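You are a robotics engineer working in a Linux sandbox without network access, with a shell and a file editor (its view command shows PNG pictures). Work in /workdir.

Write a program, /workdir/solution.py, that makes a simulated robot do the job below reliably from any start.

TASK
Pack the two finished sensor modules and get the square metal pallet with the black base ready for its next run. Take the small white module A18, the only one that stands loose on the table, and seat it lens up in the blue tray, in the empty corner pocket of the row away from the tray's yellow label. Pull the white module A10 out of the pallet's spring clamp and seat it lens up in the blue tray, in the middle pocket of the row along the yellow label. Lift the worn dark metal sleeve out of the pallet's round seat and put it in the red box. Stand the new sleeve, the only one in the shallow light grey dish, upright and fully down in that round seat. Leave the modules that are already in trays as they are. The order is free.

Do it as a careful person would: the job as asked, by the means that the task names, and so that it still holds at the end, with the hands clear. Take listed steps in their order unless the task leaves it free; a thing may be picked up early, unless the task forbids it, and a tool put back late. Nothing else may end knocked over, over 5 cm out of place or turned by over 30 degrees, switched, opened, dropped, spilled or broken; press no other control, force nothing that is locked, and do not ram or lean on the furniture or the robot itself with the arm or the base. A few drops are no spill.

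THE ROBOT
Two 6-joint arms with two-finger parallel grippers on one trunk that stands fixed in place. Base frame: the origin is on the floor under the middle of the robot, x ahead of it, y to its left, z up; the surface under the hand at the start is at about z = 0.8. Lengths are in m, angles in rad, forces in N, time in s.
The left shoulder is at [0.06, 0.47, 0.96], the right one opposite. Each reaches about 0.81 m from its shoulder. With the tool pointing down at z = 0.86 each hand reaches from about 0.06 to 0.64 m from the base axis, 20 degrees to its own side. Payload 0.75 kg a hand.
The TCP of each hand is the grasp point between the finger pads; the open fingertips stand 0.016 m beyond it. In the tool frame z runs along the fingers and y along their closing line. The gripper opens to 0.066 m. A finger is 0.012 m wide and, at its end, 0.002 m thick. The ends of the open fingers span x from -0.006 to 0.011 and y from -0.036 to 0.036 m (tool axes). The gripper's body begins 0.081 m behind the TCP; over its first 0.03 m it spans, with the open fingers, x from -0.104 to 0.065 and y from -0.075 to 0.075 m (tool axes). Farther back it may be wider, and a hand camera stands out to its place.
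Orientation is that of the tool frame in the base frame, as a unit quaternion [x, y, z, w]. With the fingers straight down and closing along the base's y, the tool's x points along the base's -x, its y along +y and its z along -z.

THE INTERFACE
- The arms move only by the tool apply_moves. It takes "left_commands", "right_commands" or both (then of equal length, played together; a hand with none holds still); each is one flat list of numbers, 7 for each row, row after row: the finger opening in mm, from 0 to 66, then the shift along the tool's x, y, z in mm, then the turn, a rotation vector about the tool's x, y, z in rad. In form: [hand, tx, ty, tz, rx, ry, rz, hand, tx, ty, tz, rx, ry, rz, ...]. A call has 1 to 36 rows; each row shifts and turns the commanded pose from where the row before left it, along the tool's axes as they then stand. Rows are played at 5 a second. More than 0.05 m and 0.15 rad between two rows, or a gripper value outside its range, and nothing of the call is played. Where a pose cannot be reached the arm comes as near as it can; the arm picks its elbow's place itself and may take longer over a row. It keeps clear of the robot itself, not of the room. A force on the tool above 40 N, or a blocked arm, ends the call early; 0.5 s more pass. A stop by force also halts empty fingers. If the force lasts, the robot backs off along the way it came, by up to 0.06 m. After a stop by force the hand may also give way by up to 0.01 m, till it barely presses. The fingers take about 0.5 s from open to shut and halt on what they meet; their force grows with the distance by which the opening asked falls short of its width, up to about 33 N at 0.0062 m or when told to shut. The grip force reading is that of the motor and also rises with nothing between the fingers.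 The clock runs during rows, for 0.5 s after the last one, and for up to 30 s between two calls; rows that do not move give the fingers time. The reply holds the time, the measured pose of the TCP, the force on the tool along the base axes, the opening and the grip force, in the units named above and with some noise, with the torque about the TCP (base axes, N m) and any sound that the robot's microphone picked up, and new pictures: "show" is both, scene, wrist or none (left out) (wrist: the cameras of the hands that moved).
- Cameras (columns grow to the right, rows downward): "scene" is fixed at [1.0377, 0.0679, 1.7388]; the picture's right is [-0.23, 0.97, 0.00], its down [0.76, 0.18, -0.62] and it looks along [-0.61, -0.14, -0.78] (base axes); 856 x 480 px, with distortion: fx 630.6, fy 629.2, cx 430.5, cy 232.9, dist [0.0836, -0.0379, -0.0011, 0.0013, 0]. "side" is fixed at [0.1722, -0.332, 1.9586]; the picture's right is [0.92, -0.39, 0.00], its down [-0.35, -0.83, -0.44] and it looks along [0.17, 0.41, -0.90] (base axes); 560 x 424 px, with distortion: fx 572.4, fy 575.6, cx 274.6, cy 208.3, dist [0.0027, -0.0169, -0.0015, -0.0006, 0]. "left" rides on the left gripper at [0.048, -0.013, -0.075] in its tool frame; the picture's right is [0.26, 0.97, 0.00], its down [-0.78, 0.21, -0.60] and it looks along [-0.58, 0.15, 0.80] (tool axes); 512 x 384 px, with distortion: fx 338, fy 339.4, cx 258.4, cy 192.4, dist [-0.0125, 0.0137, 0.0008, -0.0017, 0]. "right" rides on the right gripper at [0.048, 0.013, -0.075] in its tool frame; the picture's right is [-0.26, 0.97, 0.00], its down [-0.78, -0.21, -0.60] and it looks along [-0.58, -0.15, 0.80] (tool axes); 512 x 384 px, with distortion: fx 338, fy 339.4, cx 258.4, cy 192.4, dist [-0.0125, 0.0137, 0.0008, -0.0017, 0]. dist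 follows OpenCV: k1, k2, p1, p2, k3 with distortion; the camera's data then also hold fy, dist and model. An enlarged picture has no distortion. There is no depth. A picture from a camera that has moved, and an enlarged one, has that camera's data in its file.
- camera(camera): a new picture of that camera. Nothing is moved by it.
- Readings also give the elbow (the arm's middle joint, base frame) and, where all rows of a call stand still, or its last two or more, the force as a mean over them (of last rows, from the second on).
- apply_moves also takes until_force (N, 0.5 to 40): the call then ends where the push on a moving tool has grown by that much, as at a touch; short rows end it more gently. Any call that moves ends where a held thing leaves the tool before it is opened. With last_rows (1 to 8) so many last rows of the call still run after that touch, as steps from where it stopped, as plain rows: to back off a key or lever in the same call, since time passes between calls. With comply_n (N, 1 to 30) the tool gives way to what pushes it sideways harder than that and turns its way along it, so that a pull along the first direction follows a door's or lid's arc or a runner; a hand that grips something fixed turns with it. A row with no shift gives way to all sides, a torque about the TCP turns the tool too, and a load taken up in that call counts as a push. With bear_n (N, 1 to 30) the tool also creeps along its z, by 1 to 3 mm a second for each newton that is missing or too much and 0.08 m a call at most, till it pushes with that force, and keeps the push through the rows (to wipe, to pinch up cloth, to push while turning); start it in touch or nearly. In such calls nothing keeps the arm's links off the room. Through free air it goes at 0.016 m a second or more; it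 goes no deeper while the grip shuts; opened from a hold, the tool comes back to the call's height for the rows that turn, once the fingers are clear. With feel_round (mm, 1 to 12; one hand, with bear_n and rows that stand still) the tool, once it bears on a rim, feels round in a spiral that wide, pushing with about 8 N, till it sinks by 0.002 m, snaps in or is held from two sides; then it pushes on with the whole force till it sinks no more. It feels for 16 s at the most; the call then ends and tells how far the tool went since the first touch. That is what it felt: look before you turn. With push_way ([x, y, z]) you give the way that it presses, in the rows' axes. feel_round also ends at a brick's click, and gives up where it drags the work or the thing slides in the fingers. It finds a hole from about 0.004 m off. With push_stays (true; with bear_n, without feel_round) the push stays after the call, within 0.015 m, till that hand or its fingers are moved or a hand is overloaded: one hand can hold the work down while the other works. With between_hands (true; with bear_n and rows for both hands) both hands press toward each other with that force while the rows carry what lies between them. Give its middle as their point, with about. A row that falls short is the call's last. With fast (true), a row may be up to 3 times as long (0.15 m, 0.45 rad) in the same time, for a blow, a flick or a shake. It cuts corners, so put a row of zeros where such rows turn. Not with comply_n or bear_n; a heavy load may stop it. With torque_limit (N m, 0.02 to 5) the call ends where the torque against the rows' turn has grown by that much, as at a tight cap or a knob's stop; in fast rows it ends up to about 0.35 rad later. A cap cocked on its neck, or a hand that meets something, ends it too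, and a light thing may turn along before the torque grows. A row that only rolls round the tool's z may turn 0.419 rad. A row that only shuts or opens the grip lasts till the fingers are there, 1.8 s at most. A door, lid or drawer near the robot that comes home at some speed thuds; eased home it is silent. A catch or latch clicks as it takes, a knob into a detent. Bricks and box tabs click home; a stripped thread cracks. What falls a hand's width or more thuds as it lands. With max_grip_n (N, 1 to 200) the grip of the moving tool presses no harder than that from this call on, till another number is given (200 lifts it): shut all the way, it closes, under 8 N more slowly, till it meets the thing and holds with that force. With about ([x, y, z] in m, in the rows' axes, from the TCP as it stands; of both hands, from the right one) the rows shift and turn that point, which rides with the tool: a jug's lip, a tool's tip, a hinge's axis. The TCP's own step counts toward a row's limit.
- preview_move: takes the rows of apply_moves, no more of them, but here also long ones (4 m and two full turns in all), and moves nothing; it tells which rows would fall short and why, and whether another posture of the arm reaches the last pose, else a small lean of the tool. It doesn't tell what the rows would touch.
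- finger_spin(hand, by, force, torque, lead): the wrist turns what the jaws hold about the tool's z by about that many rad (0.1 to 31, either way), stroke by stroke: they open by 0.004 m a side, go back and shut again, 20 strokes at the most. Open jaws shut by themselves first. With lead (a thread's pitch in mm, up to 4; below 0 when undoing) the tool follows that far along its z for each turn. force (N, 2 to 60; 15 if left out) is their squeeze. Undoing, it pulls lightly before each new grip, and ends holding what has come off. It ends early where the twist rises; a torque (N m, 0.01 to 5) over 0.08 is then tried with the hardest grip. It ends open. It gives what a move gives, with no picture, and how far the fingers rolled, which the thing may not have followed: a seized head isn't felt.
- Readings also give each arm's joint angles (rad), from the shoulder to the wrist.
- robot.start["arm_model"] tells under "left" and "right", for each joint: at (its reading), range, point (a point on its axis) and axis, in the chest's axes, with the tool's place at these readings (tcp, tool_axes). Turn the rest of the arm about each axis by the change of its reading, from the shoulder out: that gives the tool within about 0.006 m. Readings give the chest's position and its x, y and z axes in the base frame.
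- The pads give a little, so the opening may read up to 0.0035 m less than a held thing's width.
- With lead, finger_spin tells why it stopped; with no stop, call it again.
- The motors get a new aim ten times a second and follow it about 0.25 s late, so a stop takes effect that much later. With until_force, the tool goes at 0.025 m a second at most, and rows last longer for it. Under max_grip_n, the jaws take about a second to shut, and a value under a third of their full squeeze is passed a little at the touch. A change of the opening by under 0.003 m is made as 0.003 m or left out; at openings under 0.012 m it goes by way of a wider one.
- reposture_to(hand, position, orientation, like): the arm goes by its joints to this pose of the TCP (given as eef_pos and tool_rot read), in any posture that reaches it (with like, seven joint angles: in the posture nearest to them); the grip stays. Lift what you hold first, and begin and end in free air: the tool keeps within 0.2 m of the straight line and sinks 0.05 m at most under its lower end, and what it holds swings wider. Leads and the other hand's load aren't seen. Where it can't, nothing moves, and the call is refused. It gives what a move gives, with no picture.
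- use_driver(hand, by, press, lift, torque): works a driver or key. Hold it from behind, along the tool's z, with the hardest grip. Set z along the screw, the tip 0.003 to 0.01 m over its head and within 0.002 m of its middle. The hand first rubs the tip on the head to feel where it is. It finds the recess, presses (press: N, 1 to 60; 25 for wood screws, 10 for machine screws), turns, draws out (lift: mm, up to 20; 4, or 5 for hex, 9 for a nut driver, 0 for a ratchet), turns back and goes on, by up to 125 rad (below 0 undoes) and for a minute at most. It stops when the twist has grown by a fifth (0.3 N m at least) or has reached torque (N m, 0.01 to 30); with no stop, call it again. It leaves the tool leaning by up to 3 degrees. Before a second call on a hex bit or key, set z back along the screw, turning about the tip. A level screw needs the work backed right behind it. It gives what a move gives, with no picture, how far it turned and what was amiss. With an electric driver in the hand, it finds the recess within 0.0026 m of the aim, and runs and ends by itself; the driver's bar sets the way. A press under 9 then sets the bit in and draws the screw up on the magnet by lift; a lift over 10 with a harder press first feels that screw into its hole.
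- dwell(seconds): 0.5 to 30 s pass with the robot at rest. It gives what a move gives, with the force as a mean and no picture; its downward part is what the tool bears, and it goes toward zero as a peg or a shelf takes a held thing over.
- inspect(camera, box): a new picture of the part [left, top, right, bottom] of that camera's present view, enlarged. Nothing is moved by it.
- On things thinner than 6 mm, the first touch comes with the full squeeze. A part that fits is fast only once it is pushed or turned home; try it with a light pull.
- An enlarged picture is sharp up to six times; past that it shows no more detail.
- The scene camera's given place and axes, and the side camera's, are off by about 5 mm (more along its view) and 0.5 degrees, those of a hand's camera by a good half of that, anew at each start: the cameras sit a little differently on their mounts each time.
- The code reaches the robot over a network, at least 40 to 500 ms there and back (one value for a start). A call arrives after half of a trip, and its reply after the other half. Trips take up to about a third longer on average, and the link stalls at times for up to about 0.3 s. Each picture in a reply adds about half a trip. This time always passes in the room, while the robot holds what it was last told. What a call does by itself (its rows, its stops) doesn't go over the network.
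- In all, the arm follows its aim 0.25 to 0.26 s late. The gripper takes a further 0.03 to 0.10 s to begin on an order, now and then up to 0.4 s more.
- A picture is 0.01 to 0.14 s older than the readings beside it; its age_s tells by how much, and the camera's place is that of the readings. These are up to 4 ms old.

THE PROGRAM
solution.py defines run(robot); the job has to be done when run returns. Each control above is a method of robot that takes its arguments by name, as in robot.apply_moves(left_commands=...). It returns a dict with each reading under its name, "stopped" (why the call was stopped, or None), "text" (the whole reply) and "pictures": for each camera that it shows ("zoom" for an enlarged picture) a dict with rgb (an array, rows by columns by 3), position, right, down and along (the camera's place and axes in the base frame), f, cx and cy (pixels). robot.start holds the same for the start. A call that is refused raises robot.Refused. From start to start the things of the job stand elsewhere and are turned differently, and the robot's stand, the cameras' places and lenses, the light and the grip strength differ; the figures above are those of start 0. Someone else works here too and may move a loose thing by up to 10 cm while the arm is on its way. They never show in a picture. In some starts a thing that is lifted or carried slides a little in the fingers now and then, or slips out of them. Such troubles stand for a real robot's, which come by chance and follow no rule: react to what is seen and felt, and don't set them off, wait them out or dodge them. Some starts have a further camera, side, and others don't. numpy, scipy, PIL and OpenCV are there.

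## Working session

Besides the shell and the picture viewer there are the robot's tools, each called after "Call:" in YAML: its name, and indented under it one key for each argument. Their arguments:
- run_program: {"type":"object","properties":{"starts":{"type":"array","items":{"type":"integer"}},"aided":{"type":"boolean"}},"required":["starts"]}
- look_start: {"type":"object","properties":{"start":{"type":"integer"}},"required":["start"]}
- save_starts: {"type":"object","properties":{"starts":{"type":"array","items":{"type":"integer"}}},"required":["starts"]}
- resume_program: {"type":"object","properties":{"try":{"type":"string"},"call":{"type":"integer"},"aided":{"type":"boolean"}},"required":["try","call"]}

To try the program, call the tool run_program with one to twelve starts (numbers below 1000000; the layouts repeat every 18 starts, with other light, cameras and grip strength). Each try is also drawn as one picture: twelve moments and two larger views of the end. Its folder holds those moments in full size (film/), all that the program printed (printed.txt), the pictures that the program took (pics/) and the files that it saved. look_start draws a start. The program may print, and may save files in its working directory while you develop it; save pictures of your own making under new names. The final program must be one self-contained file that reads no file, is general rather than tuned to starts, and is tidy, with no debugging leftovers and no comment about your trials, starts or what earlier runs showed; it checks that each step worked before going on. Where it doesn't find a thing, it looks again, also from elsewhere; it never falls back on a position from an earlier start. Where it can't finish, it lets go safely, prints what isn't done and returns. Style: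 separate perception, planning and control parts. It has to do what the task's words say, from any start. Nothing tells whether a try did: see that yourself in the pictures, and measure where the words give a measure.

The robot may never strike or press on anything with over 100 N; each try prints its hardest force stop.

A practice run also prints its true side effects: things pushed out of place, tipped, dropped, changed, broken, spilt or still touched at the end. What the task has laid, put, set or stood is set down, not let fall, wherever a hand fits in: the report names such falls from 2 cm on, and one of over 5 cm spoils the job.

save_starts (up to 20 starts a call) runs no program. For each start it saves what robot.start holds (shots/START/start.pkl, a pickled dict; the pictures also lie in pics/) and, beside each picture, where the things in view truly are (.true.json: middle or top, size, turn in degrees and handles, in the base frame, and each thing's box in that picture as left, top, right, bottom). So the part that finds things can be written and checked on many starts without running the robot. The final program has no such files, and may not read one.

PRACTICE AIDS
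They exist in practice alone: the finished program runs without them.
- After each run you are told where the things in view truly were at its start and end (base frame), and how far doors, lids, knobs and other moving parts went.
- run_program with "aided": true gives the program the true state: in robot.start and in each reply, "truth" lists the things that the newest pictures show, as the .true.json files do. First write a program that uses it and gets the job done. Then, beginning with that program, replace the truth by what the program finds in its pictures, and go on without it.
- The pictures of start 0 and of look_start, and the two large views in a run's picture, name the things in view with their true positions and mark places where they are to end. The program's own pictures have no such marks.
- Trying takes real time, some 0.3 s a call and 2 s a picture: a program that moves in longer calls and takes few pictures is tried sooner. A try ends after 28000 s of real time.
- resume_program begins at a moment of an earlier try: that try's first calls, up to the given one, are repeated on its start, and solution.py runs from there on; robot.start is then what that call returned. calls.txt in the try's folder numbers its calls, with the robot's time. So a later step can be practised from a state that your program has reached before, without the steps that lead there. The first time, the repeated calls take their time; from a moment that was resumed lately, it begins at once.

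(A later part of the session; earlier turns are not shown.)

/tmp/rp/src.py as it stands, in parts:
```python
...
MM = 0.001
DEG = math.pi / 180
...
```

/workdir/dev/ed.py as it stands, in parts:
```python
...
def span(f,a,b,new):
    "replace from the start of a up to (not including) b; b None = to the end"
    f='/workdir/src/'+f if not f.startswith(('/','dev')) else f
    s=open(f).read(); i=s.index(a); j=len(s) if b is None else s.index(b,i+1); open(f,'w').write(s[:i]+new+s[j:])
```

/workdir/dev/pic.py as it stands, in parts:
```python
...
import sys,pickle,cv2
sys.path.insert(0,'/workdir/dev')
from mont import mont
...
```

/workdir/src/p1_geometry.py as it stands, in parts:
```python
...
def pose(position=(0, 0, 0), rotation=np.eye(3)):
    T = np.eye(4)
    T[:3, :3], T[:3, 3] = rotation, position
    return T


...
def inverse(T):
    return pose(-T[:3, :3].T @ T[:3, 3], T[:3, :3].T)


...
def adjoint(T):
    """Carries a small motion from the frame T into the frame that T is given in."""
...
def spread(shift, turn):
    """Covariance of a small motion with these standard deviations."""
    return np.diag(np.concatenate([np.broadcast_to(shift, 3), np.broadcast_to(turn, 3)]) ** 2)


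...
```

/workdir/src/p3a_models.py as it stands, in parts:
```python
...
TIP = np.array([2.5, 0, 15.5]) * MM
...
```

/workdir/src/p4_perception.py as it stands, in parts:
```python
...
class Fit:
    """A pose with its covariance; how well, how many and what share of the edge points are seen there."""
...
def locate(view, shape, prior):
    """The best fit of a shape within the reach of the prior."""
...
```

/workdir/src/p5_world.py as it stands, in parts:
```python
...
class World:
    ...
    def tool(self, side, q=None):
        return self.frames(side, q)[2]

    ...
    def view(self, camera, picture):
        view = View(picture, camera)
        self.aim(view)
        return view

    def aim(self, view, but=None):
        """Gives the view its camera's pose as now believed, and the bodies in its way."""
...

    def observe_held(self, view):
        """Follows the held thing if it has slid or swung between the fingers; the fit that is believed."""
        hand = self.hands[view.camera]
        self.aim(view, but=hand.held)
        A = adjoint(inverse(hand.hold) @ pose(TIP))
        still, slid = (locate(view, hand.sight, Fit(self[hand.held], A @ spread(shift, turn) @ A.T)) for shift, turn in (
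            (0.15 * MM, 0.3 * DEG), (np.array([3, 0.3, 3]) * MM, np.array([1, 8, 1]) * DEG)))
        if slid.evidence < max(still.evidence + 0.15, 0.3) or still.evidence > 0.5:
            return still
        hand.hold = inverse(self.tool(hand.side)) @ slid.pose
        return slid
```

```bash
cd /workdir; cat src/p4_perception.py; cat dev/hooks.py
```

```text
# ======================================================================== perception

class View:
    """A picture with its camera. Other bodies that stand in the way go into `screens`."""

    def __init__(self, picture, camera=None):
        self.camera = camera
        self.rgb = np.asarray(picture["rgb"])
        axes = np.array([picture["right"], picture["down"], picture["along"]], float).T
        u, _, vt = np.linalg.svd(axes)
        self.pose = pose(picture["position"], u @ vt)
        self.focal = np.array([picture["f"], picture.get("fy", picture["f"])], float)
        self.centre = np.array([picture["cx"], picture["cy"]], float) - 0.5
        self.lens = np.array(picture.get("dist", np.zeros(5)), float)
        self.size = np.array(self.rgb.shape[1::-1])
        self.tones = np.log(self.rgb.astype(np.float32) + 20)
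        self.screens = []
        self._slopes = {}

    def project(self, points):
        """Pixels of points, and their depths."""
        local = (np.asarray(points, float) - self.pose[:3, 3]) @ self.pose[:3, :3]
        depth = local[..., 2]
        x, y = np.clip(np.moveaxis(local[..., :2], -1, 0) / np.maximum(depth, 1e-4), -5, 5)
        k1, k2, p1, p2, k3 = self.lens
        r2 = np.minimum(x * x + y * y, 1.3)
        radial = 1 + r2 * (k1 + r2 * (k2 + r2 * k3))
        bent = np.stack([x * radial + 2 * p1 * x * y + p2 * (r2 + 2 * x * x),
                         y * radial + 2 * p2 * x * y + p1 * (r2 + 2 * y * y)], axis=-1)
        return bent * self.focal + self.centre, depth

    def on_level(self, pixels, z):
        """Where the lines of sight through these pixels meet the level z."""
        matrix = np.array([[self.focal[0], 0, self.centre[0]], [0, self.focal[1], self.centre[1]], [0, 0, 1]])
        flat = cv2.undistortPoints(np.asarray(pixels, float).reshape(-1, 1, 2), matrix, self.lens)[:, 0]
        rays = np.c_[flat, np.ones(len(flat))] @ self.pose[:3, :3].T
        eye = self.pose[:3, 3]
        return eye + rays * ((z - eye[2]) / np.minimum(rays[:, 2], -0.05))[:, None]

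    def inside(self, pixels, margin=2):
        return ((pixels >= margin) & (pixels <= self.size - 1 - margin)).all(axis=-1)

    def screened(self, points):
        hidden = np.zeros(len(points), bool)
        for solid in self.screens:
            hidden |= solid.hides(self.pose[:3, 3], points, 0.4 * MM)
        return hidden

    def slopes(self, blur):
        """Steps of the tones along the columns and the rows, for edges of this width."""
        if blur not in self._slopes:
            soft = cv2.GaussianBlur(self.tones, (0, 0), blur)
            gain = 2.5 * math.hypot(blur, 1.0) / 8
            self._slopes[blur] = (cv2.Sobel(soft, cv2.CV_32F, 1, 0) * gain,
                                  cv2.Sobel(soft, cv2.CV_32F, 0, 1) * gain)
        return self._slopes[blur]


def sample(image, pixels):
    """The image's values at pixels of any array shape."""
    flat = pixels.reshape(-1, 2).astype(np.float32)
    padded = np.vstack([flat, np.zeros((-len(flat) % 512, 2), np.float32)]).reshape(-1, 512, 2)
    values = cv2.remap(image, padded, None, cv2.INTER_LINEAR, borderMode=cv2.BORDER_CONSTANT)
    return values.reshape(padded.shape[0] * 512, -1)[:len(flat)].reshape(pixels.shape[:-1] + (-1,))


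def thinned(items, most):
    return items[np.linspace(0, len(items) - 1, most).astype(int)] if len(items) > most else items


class Outline:
    """The edge points of a shape that a view shows, with the shape at a given pose."""

    def __init__(self, view, shape, T, most=700, blur=1.0, clipped=True):
        eye = apply(inverse(T), view.pose[:3, 3])
        rows = shape.edges_from(eye)
        sight = unit(eye - rows[:, :3])
        keep = np.abs((sight * rows[:, 3:6]).sum(axis=1)) < 0.93
        keep &= (sight * rows[:, 6:9]).sum(axis=1) * rows[:, 12] >= 0.08 * np.abs(rows[:, 12])
        pixels, depth = view.project(apply(T, rows[:, :3]))
        widths = rows[:, 13] * np.abs((np.cross(rows[:, 3:6], rows[:, 6:9]) * sight).sum(axis=1))
        keep = np.flatnonzero(keep & (widths * view.focal[0] > 2 * blur * depth))
        keep = thinned(keep, 3 * most)
        for solid in shape.solids:
            keep = keep[~solid.hides(eye, rows[keep, :3] + 0.3 * MM * sight[keep], -0.15 * MM)]
        whole = max(len(keep), 1)
        if clipped:
            keep = keep[(depth[keep] > 0.03) & view.inside(pixels[keep], 3)]
            keep = keep[~view.screened(apply(T, rows[keep, :3]))]
        rows, self.share = rows[thinned(keep, most)], len(keep) / whole
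        self.view, self.rows, self.tones = view, rows, rows[:, 9:12]
        self.place(T)

    def __len__(self):
        return len(self.rows)

    def place(self, T):
        self.points = apply(T, self.rows[:, :3])
        self.pixels, self.depth = self.view.project(self.points)
        along, outward = (self.view.project(apply(T, self.rows[:, :3] + 1e-4 * self.rows[:, k:k + 3]))[0]
                          - self.pixels for k in (3, 6))
        normals = unit(along[:, ::-1] * (1, -1))
        self.normals = normals * np.where((normals * outward).sum(axis=1) < 0, -1, 1)[:, None]

    def steps(self, pixels, blur):
        """Step of the tones across each edge point (points, trials, 2), and how large it is along."""
        gx, gy = (sample(image, pixels) for image in self.view.slopes(blur))
        nx, ny = self.normals.T[:, :, None, None].astype(np.float32)
        across, along = gx * nx + gy * ny, gx * ny - gy * nx
        signed = -(across * self.tones[:, None].astype(np.float32)).sum(axis=2)
        across = np.where(self.tones.any(axis=1)[:, None], signed, np.linalg.norm(across, axis=2))
        return across, np.linalg.norm(along, axis=2)

    def likeness(self, pixels, blur):
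        """From about -1 to 1: how well the picture shows each edge point at each trial pixel."""
        across, along = self.steps(pixels, blur)
        return (across - along) / (np.abs(across) + along + 0.15)

    def matches(self, reach, blur=0.8):
        """For each point, how far out along its normal the picture's edge lies, and a weight."""
        offsets = np.arange(-math.ceil(2.5 * reach) - 1, math.ceil(2.5 * reach) + 1.01, 0.5)
        across, along = self.steps(self.pixels[:, None] + offsets[:, None] * self.normals[:, None], blur)
        before, here, after = across[:, :-2], across[:, 1:-1], across[:, 2:]
        peak = (here > before) & (here >= after) & (here > 0.04)
        found = offsets[1:-1] + 0.25 * (after - before) / np.maximum(2 * here - before - after, 1e-6)
        clear = np.clip((here - along[:, 1:-1]) / (np.abs(here) + 0.15), 0, 1)
        weight = np.where(peak, clear ** 2 * np.exp(-0.5 * np.minimum((found / reach) ** 2, 60)), 0)
        total = weight.sum(axis=1)
        return (weight * np.where(peak, found, 0)).sum(axis=1) / (total + 1e-9), total / (total + 0.15)

    def gradients(self, T):
        """How each point moves along its normal, in pixels, with a small motion of the shape."""
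        view = self.view
        local = apply(inverse(view.pose), self.points)
        depth = np.maximum(local[:, 2], 0.02)
        pull = self.normals * view.focal / depth[:, None]
        pull = np.c_[pull, -(pull * local[:, :2]).sum(axis=1) / depth]
        pull = pull @ view.pose[:3, :3].T @ T[:3, :3]
        return np.c_[pull, np.cross(self.rows[:, :3], pull)]


class Fit:
    """A pose with its covariance; how well, how many and what share of the edge points are seen there."""

    def __init__(self, T, covariance, score=0.0, count=0, share=0.0):
        self.pose, self.covariance, self.score, self.count, self.share = T, covariance, score, count, share

    @property
    def evidence(self):
        return self.score * math.sqrt(self.share)


def refine(view, shape, prior, start=None, reach=4.0):
    """Pulls the shape's edges onto the picture's, weighed against the prior."""
    T = prior.pose if start is None else start
    belief = np.linalg.inv(prior.covariance)
    information = belief
    for width in np.geomspace(reach, 0.9, 4):
        outline = Outline(view, shape, T)
        if len(outline) < 12:
            return Fit(prior.pose, prior.covariance)
        noise = np.hypot(1.2, 0.4 * MM * view.focal[0] / outline.depth)
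        for _ in range(3):
            offsets, weights = outline.matches(width)
            J = outline.gradients(T)
            weighted = J.T * (weights / noise ** 2)
            information = belief + weighted @ J
            T = T @ twist(np.linalg.solve(information, weighted @ offsets - belief @ difference(prior.pose, T)))
            outline.place(T)
    score = outline.likeness(outline.pixels[:, None], 1.0).mean()
    return Fit(T, np.linalg.inv(information), float(score), len(outline), outline.share)


def as_seen(view, shape, T):
    """The edges of a shape at T that the view shows clearly, each put exactly where it is shown."""
    outline = Outline(view, shape, T)
    for reach in (1.2, 0.7, 0.5):
        offsets, _ = outline.matches(reach)
        shifts = outline.normals * (offsets * outline.depth / view.focal[0])[:, None]
        outline.rows[:, :3] += shifts @ view.pose[:3, :2].T @ T[:3, :3]
        outline.place(T)
    seen = Shape(shape.spacing)
    seen.rows = outline.rows[outline.likeness(outline.pixels[:, None], 1.0)[:, 0] > 0.3]
    seen.rows[:, 12] = 0
    return seen


def best_shifts(view, shape, T, reach, blur, count=1):
    """Slides the shape's outline over the picture; the best (likeness, pose) pairs."""
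    outline = Outline(view, shape, T, most=160, blur=blur)
    if len(outline) < 12:
        return []
    line = np.arange(-math.ceil(reach / blur), math.ceil(reach / blur) + 1) * blur
    shifts = np.stack(np.meshgrid(line, line), axis=-1)
    scores = outline.likeness(outline.pixels[:, None] + shifts.reshape(1, -1, 2), blur).mean(axis=0)
    scores = scores.reshape(shifts.shape[:2])
    peaks = np.argwhere(scores >= cv2.dilate(scores, np.ones((3, 3))))
    peaks = peaks[np.argsort(-scores[tuple(peaks.T)])[:count]]
    scale = outline.depth.mean() / view.focal
    return [(scores[i, j], shifted(T, view.pose[:3, :2] @ (shifts[i, j] * scale))) for i, j in peaks]


def locate(view, shape, prior):
    """The best fit of a shape within the reach of the prior."""
    T, C = prior.pose, prior.covariance
    outline = Outline(view, shape, T, most=60, clipped=False)
    if not len(outline) or not view.inside(outline.pixels, -150).any():
        return Fit(T, C)
    J = outline.gradients(T)[view.inside(outline.pixels, -150)]
    doubt = min(math.sqrt(np.percentile(((J @ C) * J).sum(axis=1), 80)), 50)
    starts, blur = [T], 1.0
    if doubt > 1.5:
        size = np.ptp(np.clip(outline.pixels, 0, view.size), axis=0).max() / 2
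        blur = float(np.clip(round(min(doubt / 2, size / 12), 0), 1, 3))
        centre = outline.rows[:, :3].mean(axis=0)
        variances, axes = np.linalg.eigh(C[3:, 3:])
        found = best_shifts(view, shape, T, 3 * doubt, blur, 2)
        for variance, axis in zip(variances[1:], axes.T[1:]):
            step = 2.5 * blur / max(size, 10)
            for angle in np.arange(step, min(2.2 * math.sqrt(variance), 8.5 * step), step):
                for turn in (angle * axis, -angle * axis):
                    about_centre = pose(centre) @ pose(rotation=rot(turn)) @ pose(-centre)
                    found += best_shifts(view, shape, T @ about_centre, 3 * doubt, blur)
        starts += [start for _, start in sorted(found, key=lambda pair: -pair[0])[:3]]
    belief = np.linalg.inv(C)

    def merit(fit):
        step = difference(T, fit.pose)
        return fit.evidence - 0.002 * step @ belief @ step

    return max((refine(view, shape, prior, start, 2 * blur) for start in starts), key=merit)


def overhead(view, xs, ys, z, cell):
    """The view redrawn as if the camera looked straight down, and which of its pixels are real."""
    eye = view.pose[:3, 3]
    x, y = np.meshgrid(np.arange(*xs, cell), np.arange(*ys, cell), indexing="ij")
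    pixels, depth = view.project(np.stack([x, y, np.full_like(x, z)], axis=-1))
    shrink = cell * view.focal[0] / max(np.median(depth), 0.1)
    soft = cv2.GaussianBlur(view.rgb, (0, 0), 0.4 * shrink) if shrink > 1.2 else view.rgb
    picture = {"rgb": cv2.remap(soft, pixels.astype(np.float32), None, cv2.INTER_LINEAR),
               "position": eye, "right": EY, "down": EX, "along": -EZ, "f": (eye[2] - z) / cell,
               "cx": (eye[1] - ys[0]) / cell + 0.5, "cy": (eye[0] - xs[0]) / cell + 0.5}
    real = (view.inside(pixels) & (depth > 0.03)).astype(np.uint8)
    return View(picture), cv2.erode(real, np.ones((7, 7), np.uint8)).astype(np.float32)


def sweep(view, kind, stance, xs, ys, count):
    """Tries a thing at every place and turn within an area; the likeliest poses, best first."""
    cell = float(np.clip(kind.radius / 28, 0.9 * MM, 3 * MM))
    rim = kind.radius + 0.02 + kind.middle[2]
    z = TABLE + stance[2, 3] + kind.middle[2]
    flat, real = overhead(view, (xs[0] - rim, xs[1] + rim), (ys[0] - rim, ys[1] + rim), z, cell)
    gx, gy = flat.slopes(1.1)
    pad = int(rim / cell)
    maps = {}

    def likeness_map(sector, tone):
        if (sector, tone) not in maps:
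            nx, ny = math.cos(sector * math.pi / 8), math.sin(sector * math.pi / 8)
            across, along = gx * nx + gy * ny, np.linalg.norm(gx * ny - gy * nx, axis=2)
            across = -(across @ np.float32(tone)) if any(tone) else np.linalg.norm(across, axis=2)
            maps[sector, tone] = np.pad(real * (across - along) / (np.abs(across) + along + 0.15), pad)
        return maps[sector, tone]

    tile = 0.35 * (view.pose[2, 3] - z)
    turns = np.arange(0, kind.period, 3 * cell / kind.radius) if kind.period else [0.0]
    found = []
    borders = [np.linspace(*span, math.ceil((span[1] - span[0]) / tile) + 1) for span in (xs, ys)]
    for (x0, x1), (y0, y1) in itertools.product(*(zip(line, line[1:]) for line in borders)):
        rows, columns = (math.ceil(span / 2 / cell) for span in (x1 - x0, y1 - y0))
        for turn in turns:
            T = standing((x0 + x1) / 2, (y0 + y1) / 2, turn) @ stance
            outline = Outline(flat, kind.shape, T, most=110, clipped=False)
            sectors = np.round(np.arctan2(*outline.normals.T[::-1]) * 8 / math.pi).astype(int) % 16
            total = np.zeros((2 * rows + 1, 2 * columns + 1), np.float32)
            for (u, v), sector, tone in zip(np.round(outline.pixels).astype(int) + pad, sectors, outline.tones):
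                part = likeness_map(sector, tuple(tone))[max(v - rows, 0):v + rows + 1,
                                                         max(u - columns, 0):u + columns + 1]
                if part.shape == total.shape:
                    total += part
            peaks = np.argwhere(total >= cv2.dilate(total, np.ones((9, 9))))
            for i, j in peaks[np.argsort(-total[tuple(peaks.T)])[:count]]:
                found.append((total[i, j] / max(len(outline), 40),
                              shifted(T, ((i - rows) * cell, (j - columns) * cell, 0))))
    best = []
    for score, T in sorted(found, key=lambda pair: -pair[0]):
        near = [other for other in best if np.linalg.norm(other[:3, 3] - T[:3, 3]) < 0.6 * kind.radius]
        if len(near) < 3 and all(np.linalg.norm(difference(other, T)[3:]) > 25 * DEG for other in near):
            best.append(T)
        if len(best) == count:
            break
    return best


def search(view, kind, xs, ys, stances=(np.eye(4),), count=8):
    """Fits of a thing anywhere within an area, the best first."""
    flips = np.arange(0, kind.period, kind.sought.period) if kind.period else [0]
    starts = [T @ standing(0, 0, flip, 0) for stance in stances
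              for T in sweep(view, kind.sought, stance, xs, ys, count) for flip in flips]
    fits = [refine(view, kind.shape, Fit(T, resting(T, 0.01, 6 * DEG, 0.004, 0.5 * DEG)), reach=2.5) for T in starts]
    return sorted(fits, key=lambda fit: -fit.evidence)


def has_colours(view, shape, T):
    return all(np.percentile(sample(view.tones, view.project(apply(T, points))[0]) @ hue, 65) > 0.3
               for points, hue in shape.patches)


def bare_table(view):
    """Mask of the pixels that show the table and nothing on it."""
    gx, gy = view.slopes(1.0)
    smooth = ~cv2.dilate(np.uint8((gx * gx + gy * gy).sum(axis=2) > 0.17 ** 2), np.ones((3, 3))).astype(bool)
    tones = cv2.GaussianBlur(view.tones, (0, 0), 1.5)
    grid = np.stack(np.meshgrid(np.arange(0.3, 0.7, 0.01), np.arange(-0.4, 0.5, 0.01), TABLE), axis=-1)
    pixels, depth = view.project(grid.reshape(-1, 3))
    u, v = pixels[view.inside(pixels)].astype(int).T
    if smooth[v, u].sum() < 50:
        return np.zeros(smooth.shape, np.uint8)
    change = tones - np.median(tones[v, u][smooth[v, u]], axis=0)
    level = change.mean(axis=2)
    smooth &= (level > -0.6) & (np.linalg.norm(change - level[..., None], axis=2) < 0.13)
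    _, labels, stats, _ = cv2.connectedComponentsWithStats(np.uint8(smooth), connectivity=4)
    wide = stats[:, cv2.CC_STAT_AREA] * (np.median(depth) / view.focal[0]) ** 2 > 0.07 ** 2
    bare = cv2.dilate(np.uint8(wide[labels] & smooth), np.ones((5, 5)))
    return cv2.morphologyEx(bare, cv2.MORPH_CLOSE, np.ones((5, 5)))


def covered(view, solids):
    """Mask of the pixels that these bodies cover."""
    mask = np.zeros(view.rgb.shape[:2], np.uint8)
    for solid in solids:
        pixels, depth = view.project(solid.corners)
        if depth.min() > 0.005:
            cv2.fillConvexPoly(mask, cv2.convexHull(np.round(pixels).astype(np.int32)), 1)
    return mask


def bare_around(view, bare, places):
    """For each place, the share of a ring round it that shows bare table, of what no screen hides."""
    angles = np.arange(24) * math.pi / 12
    ring = np.asarray(places)[:, None, :2] + 0.036 * np.c_[np.cos(angles), np.sin(angles)]
    pixels, _ = view.project(np.dstack([ring, np.full(ring.shape[:2], TABLE)]))
    open_ = view.inside(pixels) & (sample(np.float32(covered(view, view.screens)), pixels)[..., 0] < 0.5)
    return (sample(np.float32(bare), pixels)[..., 0] * open_).sum(axis=1) / (open_.sum(axis=1) + 3)


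def dark_spots(view, xs, ys):
    """Places and strengths of small dark things, such as a lens or a sleeve, that no screen explains."""
    cell = 1.5 * MM
    flat, real = overhead(view, xs, ys, TABLE + 0.014, cell)
    level = cv2.GaussianBlur(flat.tones.mean(axis=2), (0, 0), 1.8)
    depth = cv2.morphologyEx(level, cv2.MORPH_BLACKHAT, np.ones((17, 17)))
    depth *= real * (1 - covered(flat, view.screens))
    peaks = np.argwhere((depth >= cv2.dilate(depth, np.ones((21, 21)))) & (depth > 0.2))
    return peaks * cell + (xs[0], ys[0]), depth[tuple(peaks.T)]


class Clutter:
    """A map of the table: where it was seen bare, and how high unknown things may stand on it."""

    CELL, CORNER, CELLS, TALLEST = 0.01, np.array([0.15, -0.7]), (75, 140), 0.09

    def __init__(self):
        self.places = self.CORNER + (np.moveaxis(np.indices(self.CELLS), 0, -1) + 0.5) * self.CELL
        self.bare = np.zeros(self.CELLS, bool)
        self.bound = np.full(self.CELLS, self.TALLEST, np.float32)
        self.suspect = np.zeros(self.CELLS, bool)
        self.heights = np.zeros(self.CELLS, np.float32)

    def add(self, view, known_solids):
        bare = np.float32(bare_table(view))
        known = np.float32(cv2.dilate(covered(view, view.screens + known_solids), np.ones((17, 17))))
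        filled = np.ones(self.CELLS, bool)
        for height in np.arange(0, self.TALLEST, 0.01):
            pixels, _ = view.project(np.dstack([self.places, np.full(self.CELLS, TABLE + height)]))
            empty, explained = (sample(mask, pixels)[..., 0] > 0.5 for mask in (bare, known))
            if height == 0:
                self.bare |= empty & ~explained
                self.suspect |= view.inside(pixels) & ~empty & ~explained
            self.bound[filled & empty] = np.minimum(self.bound[filled & empty], height)
            filled &= ~empty
        heights = cv2.morphologyEx(self.bound * self.suspect, cv2.MORPH_OPEN, np.ones((2, 2)), anchor=(0, 0))
        self.heights = cv2.dilate(heights, np.ones((3, 3)))

    def at(self, layer, points):
        cells = np.clip(((points[..., :2] - self.CORNER) / self.CELL).astype(int), 0, np.array(self.CELLS) - 1)
        return layer[cells[..., 0], cells[..., 1]]


# ---------------------------------------------------------------- dev hooks
import pickle as _pk, traceback as _tb, time as _time, os as _os
np.set_printoptions(precision=1, suppress=True, linewidth=200)
_LOG, _REC, _N, _OBS = [], [], [0], []
_DRAW = _os.environ.get("DRAW")


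def _log(*a):
    _LOG.append(f"[{_N[0]}] " + " ".join(str(x) for x in a))


def _d(A, B):
    d = difference(A, B)
    return np.r_[d[:3] * 1000, d[3:] / DEG]


class _Robot:
    def __init__(s, r):
        s.r, s.start, s.Refused = r, r.start, r.Refused
        _REC.append(("start", {}, s._slim(r.start)))

    def _slim(s, rep):
        rep = dict(rep)
        rep["pictures"] = {k: dict(c, rgb=cv2.imencode(".png", np.asarray(c["rgb"]))[1]) if not _DRAW else None for k, c in rep.get("pictures", {}).items()}
        return rep

    def __getattr__(s, name):
        def call(**kw):
            _N[0] += 1
            rep = getattr(s.r, name)(**kw)
            _REC.append((name, kw, s._slim(rep)))
            _watch(rep)
            extra = [l for l in rep["text"].split("\n") if l and not l.startswith(("time", "left", "right", "chest"))]
            if name == "apply_moves" and extra: _log("TEXT", extra)
            if name == "apply_moves":
                side = "left" if "left_commands" in kw else "right"
                _log("move", side[0], "t=%.0f" % rep["time"], "rows", len(kw[side + "_commands"]) // 7, "open %.1f" % (rep[side + "_opening"] * 1000), "F", np.array(rep[side + "_wrist_force"]))
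            return rep
        return call


def _overlay(view, shape, T, tag):
    if not _DRAW: return
    im = cv2.resize(view.rgb[..., ::-1].copy(), None, fx=2, fy=2, interpolation=cv2.INTER_CUBIC)
    o = Outline(view, shape, T)
    if len(o):
        for p, k in zip(o.pixels, o.matches(1.0)[1]):
            cv2.circle(im, tuple(np.round(((p + .5) * 2 - .5) * 8).astype(int)), 8, (0, 255, 0) if k > 0.4 else (0, 0, 255), -1, cv2.LINE_AA, 3)
    cv2.imwrite(f"{_DRAW}/{_N[0]:03d}_{tag}.jpg", im)


def _wrap(cls, name):
    def deco(f):
        old = getattr(cls, name)
        setattr(cls, name, lambda *a, **k: f(old, *a, **k))
    return deco


@_wrap(World, "observe")
def _(old, w, view, name, **k):
    rel = inverse(view.pose) @ w[name]
    seen = old(w, view, name, **k)
    fit = _FITS[-1]
    if fit.count and not isinstance(name, tuple):
        _OBS.append((_N[0], name, view.camera, view.pose.copy(), inverse(view.pose) @ w[name], fit.score if seen else -1, [s.planes.astype(np.float32) for s in view.screens]))
    if fit.count:
        _log("  obs", view.camera[:2], name, "sc %.2f n %d sh %.2f" % (fit.score, fit.count, fit.share), "inn", _d(rel, inverse(view.pose) @ w[name]), "" if seen else "UNSEEN")
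        _overlay(view, w.kinds[name].shape, w[name], str(name))
    return seen


@_wrap(World, "doubt")
def _(old, w, side, q, name):
    r = old(w, side, q, name)
    _log("  doubt", side, name, "%.1f" % (r * 1000))
    return r


@_wrap(World, "take_hold")
def _(old, w, view, name):
    old(w, view, name)
    h = w.hands[view.camera]
    _log("HOLD", name, "n", len(h.sight.rows), "mid", apply(h.hold, (0, 0, 0.01)) * 1000, "axis", h.hold[:3, 2] / DEG)
    _overlay(view, h.sight, w[name], "hold")


@_wrap(World, "observe_held")
def _(old, w, view):
    h = w.hands[view.camera]
    H, n = h.hold, len(_FITS)
    fit = old(w, view)
    still, slid = _FITS[-2:]
    T = w.tool(h.side) @ H
    _log("  held", h.held, "still %.2f slid %.2f" % (still.evidence, slid.evidence), _d(T, slid.pose), "SLID" if h.hold is not H else "", _truth(h.held))
    _overlay(view, h.sight, w[h.held], "held")
    return fit


@_wrap(World, "let_go")
def _(old, w, view, *a):
    name = w.hands[view.camera].held
    T = w[name]
    old(w, view, *a)
    _log("  LETGO", name, "settled %.2f askew %.2f" % tuple(f.evidence for f in _FITS[-2:]), _d(T, _FITS[-2].pose), _d(T, _FITS[-1].pose), _truth(name))
    _overlay(view, w.hands[view.camera].sight, w[name], "letgo")


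_FITS, _locate = [], locate


def locate(*a):
    _FITS[:] = _FITS[-3:] + [_locate(*a)]
    return _FITS[-1]


_IDX = {"A18": (0, 1), "A10": (2, 3), "worn": (4, 5), "new": (6, 7)}
_LAST = {}


def _truth(name):
    t = _REC[-1][2].get("truth")
    if not t or len(t) < 8 or t[7]["name"] != "round pallet seat": return ""
    a, b = (t[i] for i in _IDX[name])
    return "true %s tilt %s" % (np.round((np.array(a["centre"]) - b.get("top", b.get("centre"))) * 1000).astype(int), a["tilt"])


def _watch(rep):
    t = rep.get("truth")
    if not t or len(t) < 8 or t[7]["name"] != "round pallet seat": return
    for i, n in enumerate(("A18", "pk18", "A10", "pk10", "worn", "box", "new", "seat")):
        p = np.array(t[i].get("centre", t[i].get("top")))
        held = any(rep.get(s + "_gripper_force", 0) > 5 and np.linalg.norm(p - rep[s + "_eef_pos"]) < 0.06 for s in SIDES)
        if "left_opening" not in rep: held = _LAST.get(n, (0, 0))[1]
        if n in _LAST and not held and np.linalg.norm(p - _LAST[n][0]) > 0.0025:
            _log("TRUTH", n, "was held" if _LAST[n][1] else "moved", np.round(_LAST[n][0] * 1000).astype(int), np.round(p * 1000).astype(int), "tilt", t[i].get("tilt"), "yaw", t[i]["yaw"])
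        _LAST[n] = p, held


@_wrap(World, "try_pose")
def _(old, w, view, kind, T, cov, ties=None):
    r = old(w, view, kind, T, cov, ties)
    if ties is None: _log("  try", view.camera[:2], (T[:2, 3] * 1000), "sc %.2f n %d sh %.2f" % (r[1].score, r[1].count, r[1].share))
    return r


@_wrap(World, "calibrate")
def _(old, w, view):
    m = w.hands[view.camera].mount
    fit = old(w, view)
    _log("  cal", view.camera, "%.2f" % fit.score, _d(m, w.hands[view.camera].mount))
    return fit


@_wrap(Arm, "follow")
def _(old, a, path, *x, **k):
    q0 = a.hand.joints.copy()
    r = old(a, path, *x, **k)
    _log("  bend %.2f dq" % (path[-1][2] - STRAIGHT_ELBOW), np.round((path[-1] - q0) * 1000).astype(int), "miss", (path[-1] - a.hand.joints) * 1000, "mm", (forward(a.side, a.hand.joints) - forward(a.side, path[-1]))[:3, 3] * 1000)
    return r


@_wrap(Planner, "carriage")
def _(old, p, name, goal):
    _pk.dump((p.world.belief.values, {s: (h.joints, h.opening, h.mount, h.held, h.hold) for s, h in p.world.hands.items()}, list(p.world.kinds), p.world.hosts, p.world.clutter.__dict__), open(f"{_DRAW or '.'}/plan{_N[0]:03d}.pkl", "wb"))
    g, pl = old(p, name, goal)
    _log("PLAN", name, g.side, "w %.0f tilt %.0f" % (g.width * 1000, math.degrees(math.asin(g.pose[2, 0]))), "to", pl.host, pl.pose(p.world)[:3, 3] * 1000, "yaw %.0f" % (yaw_of(pl.pose(p.world)) / DEG))
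    return g, pl


@_wrap(Job, "steer")
def _(old, j, *a, **k):
    n = _N[0]
    r = old(j, *a, **k)
    _log("STEER", _N[0] - n, "miss", r * 1000)
    return r


@_wrap(Job, "put")
def _(old, j, side, place):
    name = j.world.hands[side].held
    r = old(j, side, place)
    _log("PUT", name, _d(place.pose(j.world), j.world[name]), _truth(name), "play", j.arms[side].play.state[6:] * 1000, "err", j.world.belief[side][:6] / DEG, j.world.belief[side][6:] * 1000)
    return r


@_wrap(Job, "survey")
def _(old, j):
    old(j)
    _log("SURVEY", {n: (*np.round(j.world[n][:2, 3] * 1000).astype(int).tolist(), round(yaw_of(j.world[n]) / DEG)) for n in j.world.kinds}, j.filled)


_search = search


def search(view, kind, *a, **k):
    r = _search(view, kind, *a, **k)
    _log("  search", view.camera, "r%.0f" % (kind.radius * 1000), [("%.2f" % f.evidence, *np.round(f.pose[:2, 3] * 1000).astype(int).tolist()) for f in r[:3]])
    return r


_run, _print = run, print


def print(*a):
    _log("PRINT", *a)
    _print(*a)


def run(robot):
    t0 = _time.process_time()
    try:
        _run(_Robot(robot))
    except BaseException:
        _log(_tb.format_exc())
        _print(_tb.format_exc()[-600:])
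    finally:
        _log("cpu %.0f" % (_time.process_time() - t0))
        open(f"{_DRAW}/log.txt" if _DRAW else "log.txt", "w").write("\n".join(_LOG) + "\n")
        if not _DRAW: _pk.dump(_REC, open("rec.pkl", "wb"))
        _pk.dump(_OBS, open(f"{_DRAW}/obs.pkl" if _DRAW else "obs.pkl", "wb"))
```

```bash
cd /workdir; cat src/p3a_models.py; sed -n 1,200p src/p2_shape.py; cat dev/sm.sh dev/lg.sh
```

```text
class Kind:
    """A sort of thing: its look, its bulk and the turn after which it looks about the same.

    `proof` is the evidence that a close look must give before it counts as found.
    """

    def __init__(self, shape, hull, period=2 * math.pi, proof=0.25):
        self.shape, self.hull, self.period, self.proof = shape, hull, period, proof
        self.sought = self
        corners = np.vstack([solid.corners for solid in hull])
        self.corners = corners
        self.middle = (corners.min(axis=0) + corners.max(axis=0)) / 2
        self.radius = np.linalg.norm(corners[:, :2], axis=1).max()


# Where the lens stands on a module (mm), and the direction from it to the flex cable.
LENS, FLEX = 3.56, 12 * DEG


def module_kind():
    """The origin is in the middle of the foot, and x points to the end with the lens."""
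    s, lens = Shape(1.0), LENS
    s.solids += [Solid.box((-17, 17), (-11, 11), (0, 3.2)), Solid.box((-15.8, 15.8), (-9.6, 9.6), (3.2, 10.5)),
                 Solid.round(lens, 0, 8.2, (11, 14.5), 7.4), Solid.round(lens, 0, 7.2, (14.5, 16.5)),
                 Solid.box((7.5, 13.5), (0.5, 5), (13, 25)), Solid.box((12.7, 16), (-1, 7), (11, 12.4)),
                 Solid.box((-15.3, -5.5), (-9, -0.6), (11, 11.9))]
    s.detail = 2.5
    s.rectangle((-17, 17), (-10.8, 10.8), 0.35, GREEN, below=True, sides="xXY")
    s.rectangle((-17, 17), (-10.8, 10.8), 0.25, ANY, below=True, sides="y")
    s.rectangle((-16.3, 16.3), (-10.9, 10.9), 3.3, -DEEP_GREEN, trim=2, below=True, sides="xX")
    s.detail = 100
    s.corners(16.2, 10, (4, 10.5))
    s.rectangle((-16.45, 16.45), (-10.2, 10.2), 11.0, BRIGHT, trim=2, sides="xyY", only=FAR)
    s.rectangle((-16.15, 16.15), (-9.9, 9.9), 10.9, BRIGHT, trim=2, sides="xyY", only=NEAR)
    s.rectangle((-15.33, -5.51), (-9.05, -0.59), 12.13, DEEP_GREEN)
    s.rectangle((12.5, 16.4), (-1.16, 7.08), 12.67, DARK, sides="XyY")
    s.circle(lens, 0, 12.44, 7.86, DARK, NEAR)
    s.circle(lens, 0, 15.49, 7.86, DARK, FAR)
    s.circle(lens, 0, 16.93, 7.38, DARK, NEAR)
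    s.barrel(lens, 0, 4.82, (19, 26), DARK)
    s.circle(lens, 0, 25.79, 5.11, ANY, FAR)
    s.circle(lens, 0, 27, 3.83, DARK)
    return Kind(s, [Solid.box((-17, 17), (-11, 11), (0, 12)), Solid.round(lens, 0, 8, (12, 27), 5.5)])


def sleeve_kind(bore):
    s = Shape(1.0)
    s.barrel(0, 0, 7.3, (1.5, 21.5))
    s.circle(0, 0, 0.2, 7.3, ANY, NEAR)
    s.circle(0, 0, 23.0, bore, DARK)
    if bore < 6:
        s.circle(0, 0, 23.2, 7.3, ANY, FAR)
    return Kind(s, [Solid.round(0, 0, 7.4, (0, 23.2))], period=0)


def tray_kind():
    """The yellow label lies on the side of -x."""
    s = Shape(2.5)
    s.solids.append(Solid.box((-59.5, 59.5), (-84.5, 84.5), (0, 4)))
    s.rectangle((-59.8, 59.8), (-81, 81), 4.44, BLUE, sides="xX", only=FAR)
    s.rectangle((-59.8, 59.8), (-84.9, 84.9), 1.5, BLUE, below=True)
    s.rectangle((-57, -48.8), (-23.1, 23.1), 5.75, YELLOW)
    s.paint((-40, 50), (-70, 70), 5, (-1, 0, 1))
    s.paint((-55, -51), (-21, 21), 5.75, (0.5, 0.5, -1))
    hull = [Solid.box((-60, 60), (-85, 85), (0, 5)), Solid.box((-42, 42), (-75, 75), (5, 9))]
    for sign in (1, -1):
        hull.append(Solid.box((-59.8, 59.8), (sign * 82.1, sign * 84.9), (5, 14)))
        s.solids.append(hull[-1])
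        s.line((-59.8, sign * 84.9, 14), (59.8, sign * 84.9, 14), sign * EY, BLUE, 2, FAR)
    s.detail = 2.3
    for sign in (1, -1):
        s.line((-59.8, sign * 82.1, 14), (59.8, sign * 82.1, 14), -sign * EY, BRIGHT, 2, NEAR)
    for x, y, sign in itertools.product((-27, 27), (-54, 0, 54), (1, -1)):
        for xs, ys, long_sides in ((sorted((x + sign * 12.73, x + sign * 14.9)), (y - 11.7, y + 11.7), "xX"),
                                   ((x - 8.5, x + 8.5), sorted((y + sign * 18.52, y + sign * 21.03)), "yY")):
            s.solids.append(Solid.box(xs, ys, (5, 8)))
            s.rectangle(xs, ys, 9.0, BRIGHT, only=FAR)
            s.rectangle(xs, ys, 8.8, BRIGHT, only=NEAR)
            s.rectangle(xs, ys, 4.9, DARK, below=True, sides=long_sides)
    return Kind(s, hull, proof=0.16)


def pallet_kind():
    """The spring clamp lies on the side of -x."""
    s = Shape(2.5)
    s.solids += [Solid.box((-80, 80), (-80, 80), (18, 44)), Solid.box((-79, 77), (-78, 78), (44, 47)),
                 Solid.box((-50, -19), (-43, 38), (47, 58)), Solid.round(21, 12, 11.2, (47, 47.5))]
    s.rectangle((-79.6, 77.3), (-78.1, 78.1), 47)
    for x, y, z, radius in ((59.8, 58.1, 47, 5.44), (12.8, -60.1, 47, 5.44), (32.5, -60.1, 47, 2.3),
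                            (-36.2, -55.1, 69, 4), (-36.2, 53.2, 62, 4), (21, 12, 51.2, 8.6)):
        s.circle(x, y, z, radius, DARK)
    s.circle(21, 12, 51.2, 11.45)
    s.circle(21, 12, 47, 11.45, ANY, NEAR)
    first = len(s.solids)
    s.block((-13.3, 31.7), (-52.9, -44), (48, 54.3), foot=None, upright=False)
    s.block((-54.1, -16.4), (-64.9, -43.6), (47, 69))
    s.block((-18.7, -11.3), (-43.6, 38.2), (47, 68.1))
    s.block((-54.1, -50.8), (-43.6, 38.2), (47, 68.1), upright=False)
    s.block((-54.1, -20.4), (38.2, 76.1), (47, 62))
    s.block((-16.1, 11.5), (52.3, 74.1), (47, 65.5), top=None, foot=BRIGHT, upright=False, trim=2)
    s.rectangle((-16.1, -5), (52.3, 74.1), 65.5, BRIGHT, 2)
    s.rectangle((0.4, 11.5), (52.3, 74.1), 65.5, BRIGHT, 2)
    return Kind(s, [Solid.box((-80, 80), (-80, 80), (0, 47)), Solid.box((-54, -12), (-44, 38), (47, 62.3)),
                    Solid.box((-54, -46), (44, 76), (47, 72)), Solid.round(21, 12, 11.5, (47, 51.2))] + s.solids[first:], proof=0.33)


def tub_kind(x, y, height, wall, floor, tone):
    s = Shape(2.5)
    for sign in (1, -1):
        s.solids += [Solid.box((sign * (x - 2), sign * (x - 0.7)), (0.7 - y, y - 0.7), (0, height - 1)),
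                     Solid.box((0.7 - x, x - 0.7), (sign * (y - 2), sign * (y - 0.7)), (0, height - 1))]
    s.rectangle((-x, x), (-y, y), height, tone, 6, only=FAR)
    if tone is BRIGHT:
        s.rectangle((-x, x), (-y, y), height + 0.5, tone, 6, only=NEAR)
    else:
        s.rectangle((-x, x), (-y, y), 0.4, tone, 6, below=True)
        s.paint((-30, 30), (-40, 40), height / 2, (1, -1, 0))
    s.detail = wall
    s.rectangle((wall - x, x - wall), (wall - y, y - wall), height + 0.2, DARK, 4)
    hull = [Solid.box((-x, x), (-y, y), (0, floor))]
    for sign in (1, -1):
        hull += [Solid.box((sign * (x - 3), sign * x), (-y, y), (0, height)),
                 Solid.box((-x, x), (sign * (y - 3), sign * y), (0, height))]
    return Kind(s, hull, math.pi, proof=0.16)


def dish_kind():
    """From afar its thin rim shows as a bright line, which is wider than the rim itself."""
    kind, line = tub_kind(55, 40, 16, 2.7, 4, BRIGHT), Shape(2.5)
    for grown, tone in ((1.5, BRIGHT), (-4.2, DARK)):
        line.rectangle((-55 - grown, 55 + grown), (-40 - grown, 40 + grown), 16, tone, 6)
    kind.sought, kind.proof = Kind(line, kind.hull, kind.period), 0.48
    return kind


def post_foot(height):
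    s = Shape(4)
    s.solids.append(Solid.box((-19, 19), (-19, 19), (0, 620)))
    for face in (EX, -EX, EY, -EY):
        side = np.cross(EZ, face)
        s.line(20 * (face + side) + 8 * EZ, 20 * (face + side) + height * EZ)
        for sign in (1, -1):
            foot = 20 * face + sign * 4.2 * side
            s.line(foot + 10 * EZ, foot + height * EZ, sign * side, DARK)
    s.spacing = 1.5
    s.rectangle((-20.4, 20.4), (-50.8, 50.8), 4, BRIGHT, sides="yY")
    for sign in (1, -1):
        s.rectangle((-20.4, 20.4), sorted((sign * 20, sign * 50.8)), 4, BRIGHT, sides="xX")
    return s


def post_kind():
    """The tall post on the bench, with its terminal box on the side of +x."""
    s = post_foot(160)
    s.spacing = 4
    s.block((20.3, 121.9), (-26.4, 16.8), (205, 325), trim=6)
    kind = Kind(s, [Solid.box((-20, 20), (-20, 20), (0, 640)), Solid.box((20, 125), (-50, 20), (185, 345)),
                    Solid.box((20, 80), (-55, 10), (0, 640)), Solid.box((-20, 20), (-50, 50), (0, 4)),
                    Solid.box((-10, 4), (-43, 43), (0, 11))])
    kind.sought = Kind(post_foot(40), [Solid.box((-20, 20), (-50, 50), (0, 20))], math.pi)
    return kind


MODULE, TRAY, PALLET, POST = module_kind(), tray_kind(), pallet_kind(), post_kind()
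NEW_SLEEVE, WORN_SLEEVE = sleeve_kind(5.5), sleeve_kind(6.05)
DISH, BOX = dish_kind(), tub_kind(40, 55.5, 33.7, 2, 3, RED)

# Places on the things, each in the frame of its thing.
POCKETS = {(row, place): standing(row * 27 * MM, place * 54 * MM, -90 * DEG, 5 * MM)
           for row in (-1, 1) for place in (-1, 0, 1)}
CLAMP = standing(-29.9 * MM, -3.9 * MM, -90 * DEG, 58.8 * MM)
SEAT, PALLET_TOP = standing(21 * MM, 12 * MM, 0, 47 * MM), standing(55 * MM, -28 * MM, 0, 47 * MM)
DISH_FLOOR, BOX_FLOOR = standing(0, 0, 0, 4.2 * MM), standing(0, 0, 0, 3 * MM)

# The gripper, in the tool's frame. TIP lies between the fingertips.
TIP = np.array([2.5, 0, 15.5]) * MM


def finger_solids(opening):
    solids = []
    for sign in (1, -1):
        tip = [(x, y, 15.5) for x in (-2.4, 7.5) for y in (0, 1.8)]
        knee = [(x, y, -41) for x in (-22, 19) for y in (5.5, 26)]
        root = list(itertools.product((-27, 30), (4, 26), (-44, -82)))
        for corners in (tip + knee, knee + root):
            solids.append(Solid((np.array(corners) * MM + opening / 2 * EY) * (1, sign, 1)))
    return solids


def finger_shape(opening):
    """The outlines of the fingers as the hand's camera sees them."""
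    s = Shape(1.2)
    for sign in (1, -1):
        inner, outer, back, edge, shoulder = (
            (np.array(point) + (opening / MM / 2 - 0.08) * EY) * (1, sign, 1)
            for point in ((-2.18, 0, 15.16), (7.31, 0, 15.16), (-12.9, 3.02, -14), (7.31, 3.04, 15.16),
                          (13.18, 15.82, -14)))
        s.line(inner, outer, -sign * EY, DARK, 1)
        s.line(inner, back, (-1, -sign, 0), DARK, 1)
        s.line(edge, shoulder, (1, sign, 1), DARK, 1)
    return s


def palm_solids(side):
    """The rail, the wrist, the block on its bracket and the small camera."""
    camera_y = -13 if side == "left" else 13
    rail = [(x, y, z) for z in (-81, -103) for sign in (1, -1)
            for x, y in ((-24, sign * 75), (22, sign * 75), (-34, sign * 20), (28, sign * 20))]
    block = [(x, y, z) for y in (-23, 23) for x, z in ((-104, -96), (-64, -113), (-74, -141), (-115, -123))]
    return [Solid(np.array(rail) * MM), Solid(np.array(block) * MM),
            Solid.box((-70, 24), (-20, 20), (-115, -138)), Solid.round(0, 0, 34, (-103, -215)),
            Solid.box((42, 63), (camera_y - 10, camera_y + 10), (-74, -94))]


PLATFORM = Solid.box((-200, 172), (-610, 610), (780, 836))


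# ======================================================================== shapes

# How the colour (log RGB) inside an edge differs from the colour outside; zeros if not known.
ANY = np.zeros(3)
BRIGHT = unit([1, 1, 1])
DARK = -BRIGHT
GREEN = unit([-0.8, 0.7, -0.1])
DEEP_GREEN = unit([-1, -0.4, -0.7])
BLUE = unit([-1, -0.2, 0.7])
YELLOW = unit([1, 0.5, -0.8])
RED = unit([0.5, -0.8, -0.8])
# Some edges only show where their outward side faces the eye, others only where it faces away.
NEAR, FAR = 1, -1


class Shape:
    """What a thing looks like: points along its edges, and the bodies that can hide them.

    Each edge keeps the `detail` in force when it was added: how wide the feature is that it bounds.
    """

    def __init__(self, spacing):
        self.spacing = spacing
        self.detail = 100
        self.rows = np.zeros((0, 14))
        self.solids = []
        self.barrels = []
        self.patches = []

    @staticmethod
    def _rows(points, along, outward, tone, only=0, detail=100):
        parts = np.broadcast_arrays(points * MM, unit(along), unit(outward), tone)
        return np.c_[np.hstack(parts), np.tile((only, detail * MM), (len(points), 1))]

    def _add(self, *edge):
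        self.rows = np.vstack([self.rows, self._rows(*edge, self.detail)])

    def _count(self, length):
        return max(2, round(length / self.spacing))

    def line(self, a, b, outward=EZ, tone=ANY, trim=0.5, only=0):
        a, b = np.array(a, float), np.array(b, float)
        length = np.linalg.norm(b - a)
        count = self._count(length - 2 * trim)
        steps = trim + (np.arange(count) + 0.5) / count * (length - 2 * trim)
        self._add(a + steps[:, None] * unit(b - a), b - a, outward, tone, only)

    def rectangle(self, xs, ys, z, tone=ANY, trim=0.5, below=False, sides="xXyY", only=0):
        """The outline of a level face; with below, the lower edges of four upright faces."""
        (x0, x1), (y0, y1) = xs, ys
        edges = {"x": ((x0, y0, z), (x0, y1, z), -EX), "X": ((x1, y0, z), (x1, y1, z), EX),
                 "y": ((x0, y0, z), (x1, y0, z), -EY), "Y": ((x0, y1, z), (x1, y1, z), EY)}
        for a, b, outward in (edges[side] for side in sides):
            self.line(a, b, -EZ if below else outward, tone, trim, only)

    def circle(self, x, y, z, radius, tone=ANY, only=0):
        count = max(8, self._count(2 * math.pi * radius))
        angles = np.arange(count) * 2 * math.pi / count
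        radial = np.c_[np.cos(angles), np.sin(angles), np.zeros(count)]
        self._add((x, y, z) + radius * radial, np.cross(EZ, radial), radial, tone, only)

    def corners(self, x, y, zs, tone=ANY):
        """The upright edges of a block about the z axis, where they are part of its outline."""
        for sx, sy in itertools.product((1, -1), repeat=2):
            for outward in (sx * EX, sy * EY):
                self.line((sx * x, sy * y, zs[0]), (sx * x, sy * y, zs[1]), outward, tone, 0, FAR)

    def block(self, xs, ys, zs, top=ANY, foot=ANY, upright=True, trim=0.5):
        self.solids.append(Solid.box(xs, ys, zs))
        if top is not None:
            self.rectangle(xs, ys, zs[1], top, trim)
        if foot is not None:
            self.rectangle(xs, ys, zs[0], foot, trim, below=True)
        if upright:
            for x, y in itertools.product(xs, ys):
                self.line((x, y, zs[0]), (x, y, zs[1]), EX, ANY, trim)

    def barrel(self, x, y, radius, zs, tone=ANY):
        """An upright cylinder, whose outline depends on where it is seen from."""
        self.solids.append(Solid.round(x, y, radius, zs))
        self.barrels.append((np.array([x, y, 0.0]) * MM, radius * MM, zs, tone))

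    def paint(self, xs, ys, z, hue):
        """A level patch whose colour (log RGB) leans well toward a hue."""
        grid = itertools.product(np.linspace(*xs, 4), np.linspace(*ys, 8), [z])
        self.patches.append((np.array(list(grid)) * MM, hue))

    def edges_from(self, eye):
        """Rows of (point, direction, outward, tone, near or far, detail) as seen from the eye."""
        rows = [self.rows]
        for centre, radius, (z0, z1), tone in self.barrels:
            toward = (eye - centre) * (1, 1, 0)
            cosine = radius / max(np.linalg.norm(toward), 1e-6)
            if cosine > 0.7:
                continue
            count = self._count(z1 - z0)
            heights = z0 + (np.arange(count) + 0.5) / count * (z1 - z0)
            for sine in (math.sqrt(1 - cosine ** 2), -math.sqrt(1 - cosine ** 2)):
                outward = cosine * unit(toward) + sine * np.cross(EZ, unit(toward))
                points = (centre + radius * outward) / MM + heights[:, None] * EZ
                rows.append(self._rows(points, EZ, outward, tone))
        return np.vstack(rows)
#!/bin/sh
# dev/sm.sh RUN [pattern]: summary of all starts of a run
for d in /workdir/runs/$1_start*; do echo "== ${d##*/} $(tail -1 $d/log.txt)"; grep -E "${2:-TRUTH|SLID|PRINT|TEXT|Error|Trouble}" $d/log.txt | sed -E 's/ +/ /g; s/\[ /[/g; s/ \]/]/g; s/-0\.( |\])/0\1/g; s/\.( |\])/\1/g' | cut -c1-${3:-130} | uniq -f1 | head -${4:-14}; done
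#!/bin/sh
# dev/lg.sh RUN from to [pattern]
awk -v a=$2 -v b=$3 '/^\[/{n=substr($1,2)+0; if(n>=a&&n<=b)print}' /workdir/runs/$1/log.txt | grep -E "${4:-.}" | sed -E 's/ +/ /g; s/\[ /[/g; s/ \]/]/g; s/-0\.( |\])/0\1/g; s/\.( |\])/\1/g' | cut -c1-230
```

```bash
cd /workdir; cat dev/ed.py; python3 - <<'E'
import sys; sys.path.insert(0,'/workdir/dev')
from ed import *
span('src/p5_world.py','    def observe_held(self, view):','        return slid\n','''    def observe_held(self, view, margin):
        """Follows the held thing where the view tells, by this margin, that it has slid or swung in the fingers."""
        hand = self.hands[view.camera]
        self.aim(view, but=hand.held)
        A = adjoint(inverse(hand.hold) @ pose(TIP))

        def fit(shift, turn):
            return locate(view, hand.sight, Fit(self[hand.held], A @ spread(shift * MM, turn * DEG) @ A.T))

        still, slid = fit(0.15, 0.3), fit(np.array([3, 0.3, 3]), np.array([1, 8, 1]))
        if max(still.evidence, slid.evidence) < self.CLEAR:
            slid = fit(np.array([6, 0.5, 6]), np.array([3, 20, 3]))
        if slid.evidence > max(still.evidence + margin, self.CLEAR):
            hand.hold = inverse(self.tool(hand.side)) @ slid.pose
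''') if False else None
E
grep -n "def span" -A12 dev/ed.py | head -5; grep -h "  held" runs/014_start*/log.txt | awk '{d=$7-$5; b=(d<0?"<0":d<0.02?"0-.02":d<0.03?".02-.03":d<0.05?".03-.05":d<0.12?".05-.12":">.12"); c[$3" "b]++} END{for(k in c)print k,c[k]}' | sort
```

```text
def sub(f,a,b,n=1):
    f='/workdir/src/'+f if not f.startswith(('/','dev')) else f
    s=open(f).read(); assert s.count(a)>=1,(f,a); assert n==0 or s.count(a)==1,('many',f,a); open(f,'w').write(s.replace(a,b))
def span(f,a,b,new):
    "replace from the start of a up to (not including) b; b None = to the end"
    f='/workdir/src/'+f if not f.startswith(('/','dev')) else f
    s=open(f).read(); i=s.index(a); j=len(s) if b is None else s.index(b,i+1); open(f,'w').write(s[:i]+new+s[j:])
4:def span(f,a,b,new):
5-    "replace from the start of a up to (not including) b; b None = to the end"
6-    f='/workdir/src/'+f if not f.startswith(('/','dev')) else f
7-    s=open(f).read(); i=s.index(a); j=len(s) if b is None else s.index(b,i+1); open(f,'w').write(s[:i]+new+s[j:])
A10 .02-.03 31
A10 .03-.05 38
A10 .05-.12 33
A10 0-.02 105
A10 <0 7
A10 >.12 4
A18 .02-.03 7
A18 .03-.05 2
A18 .05-.12 25
A18 0-.02 78
A18 <0 5
A18 >.12 2
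new .02-.03 10
new .03-.05 14
new .05-.12 11
new 0-.02 58
new <0 21
new >.12 1
worn .02-.03 6
worn .03-.05 8
worn .05-.12 4
worn 0-.02 38
worn <0 18
worn >.12 7
```

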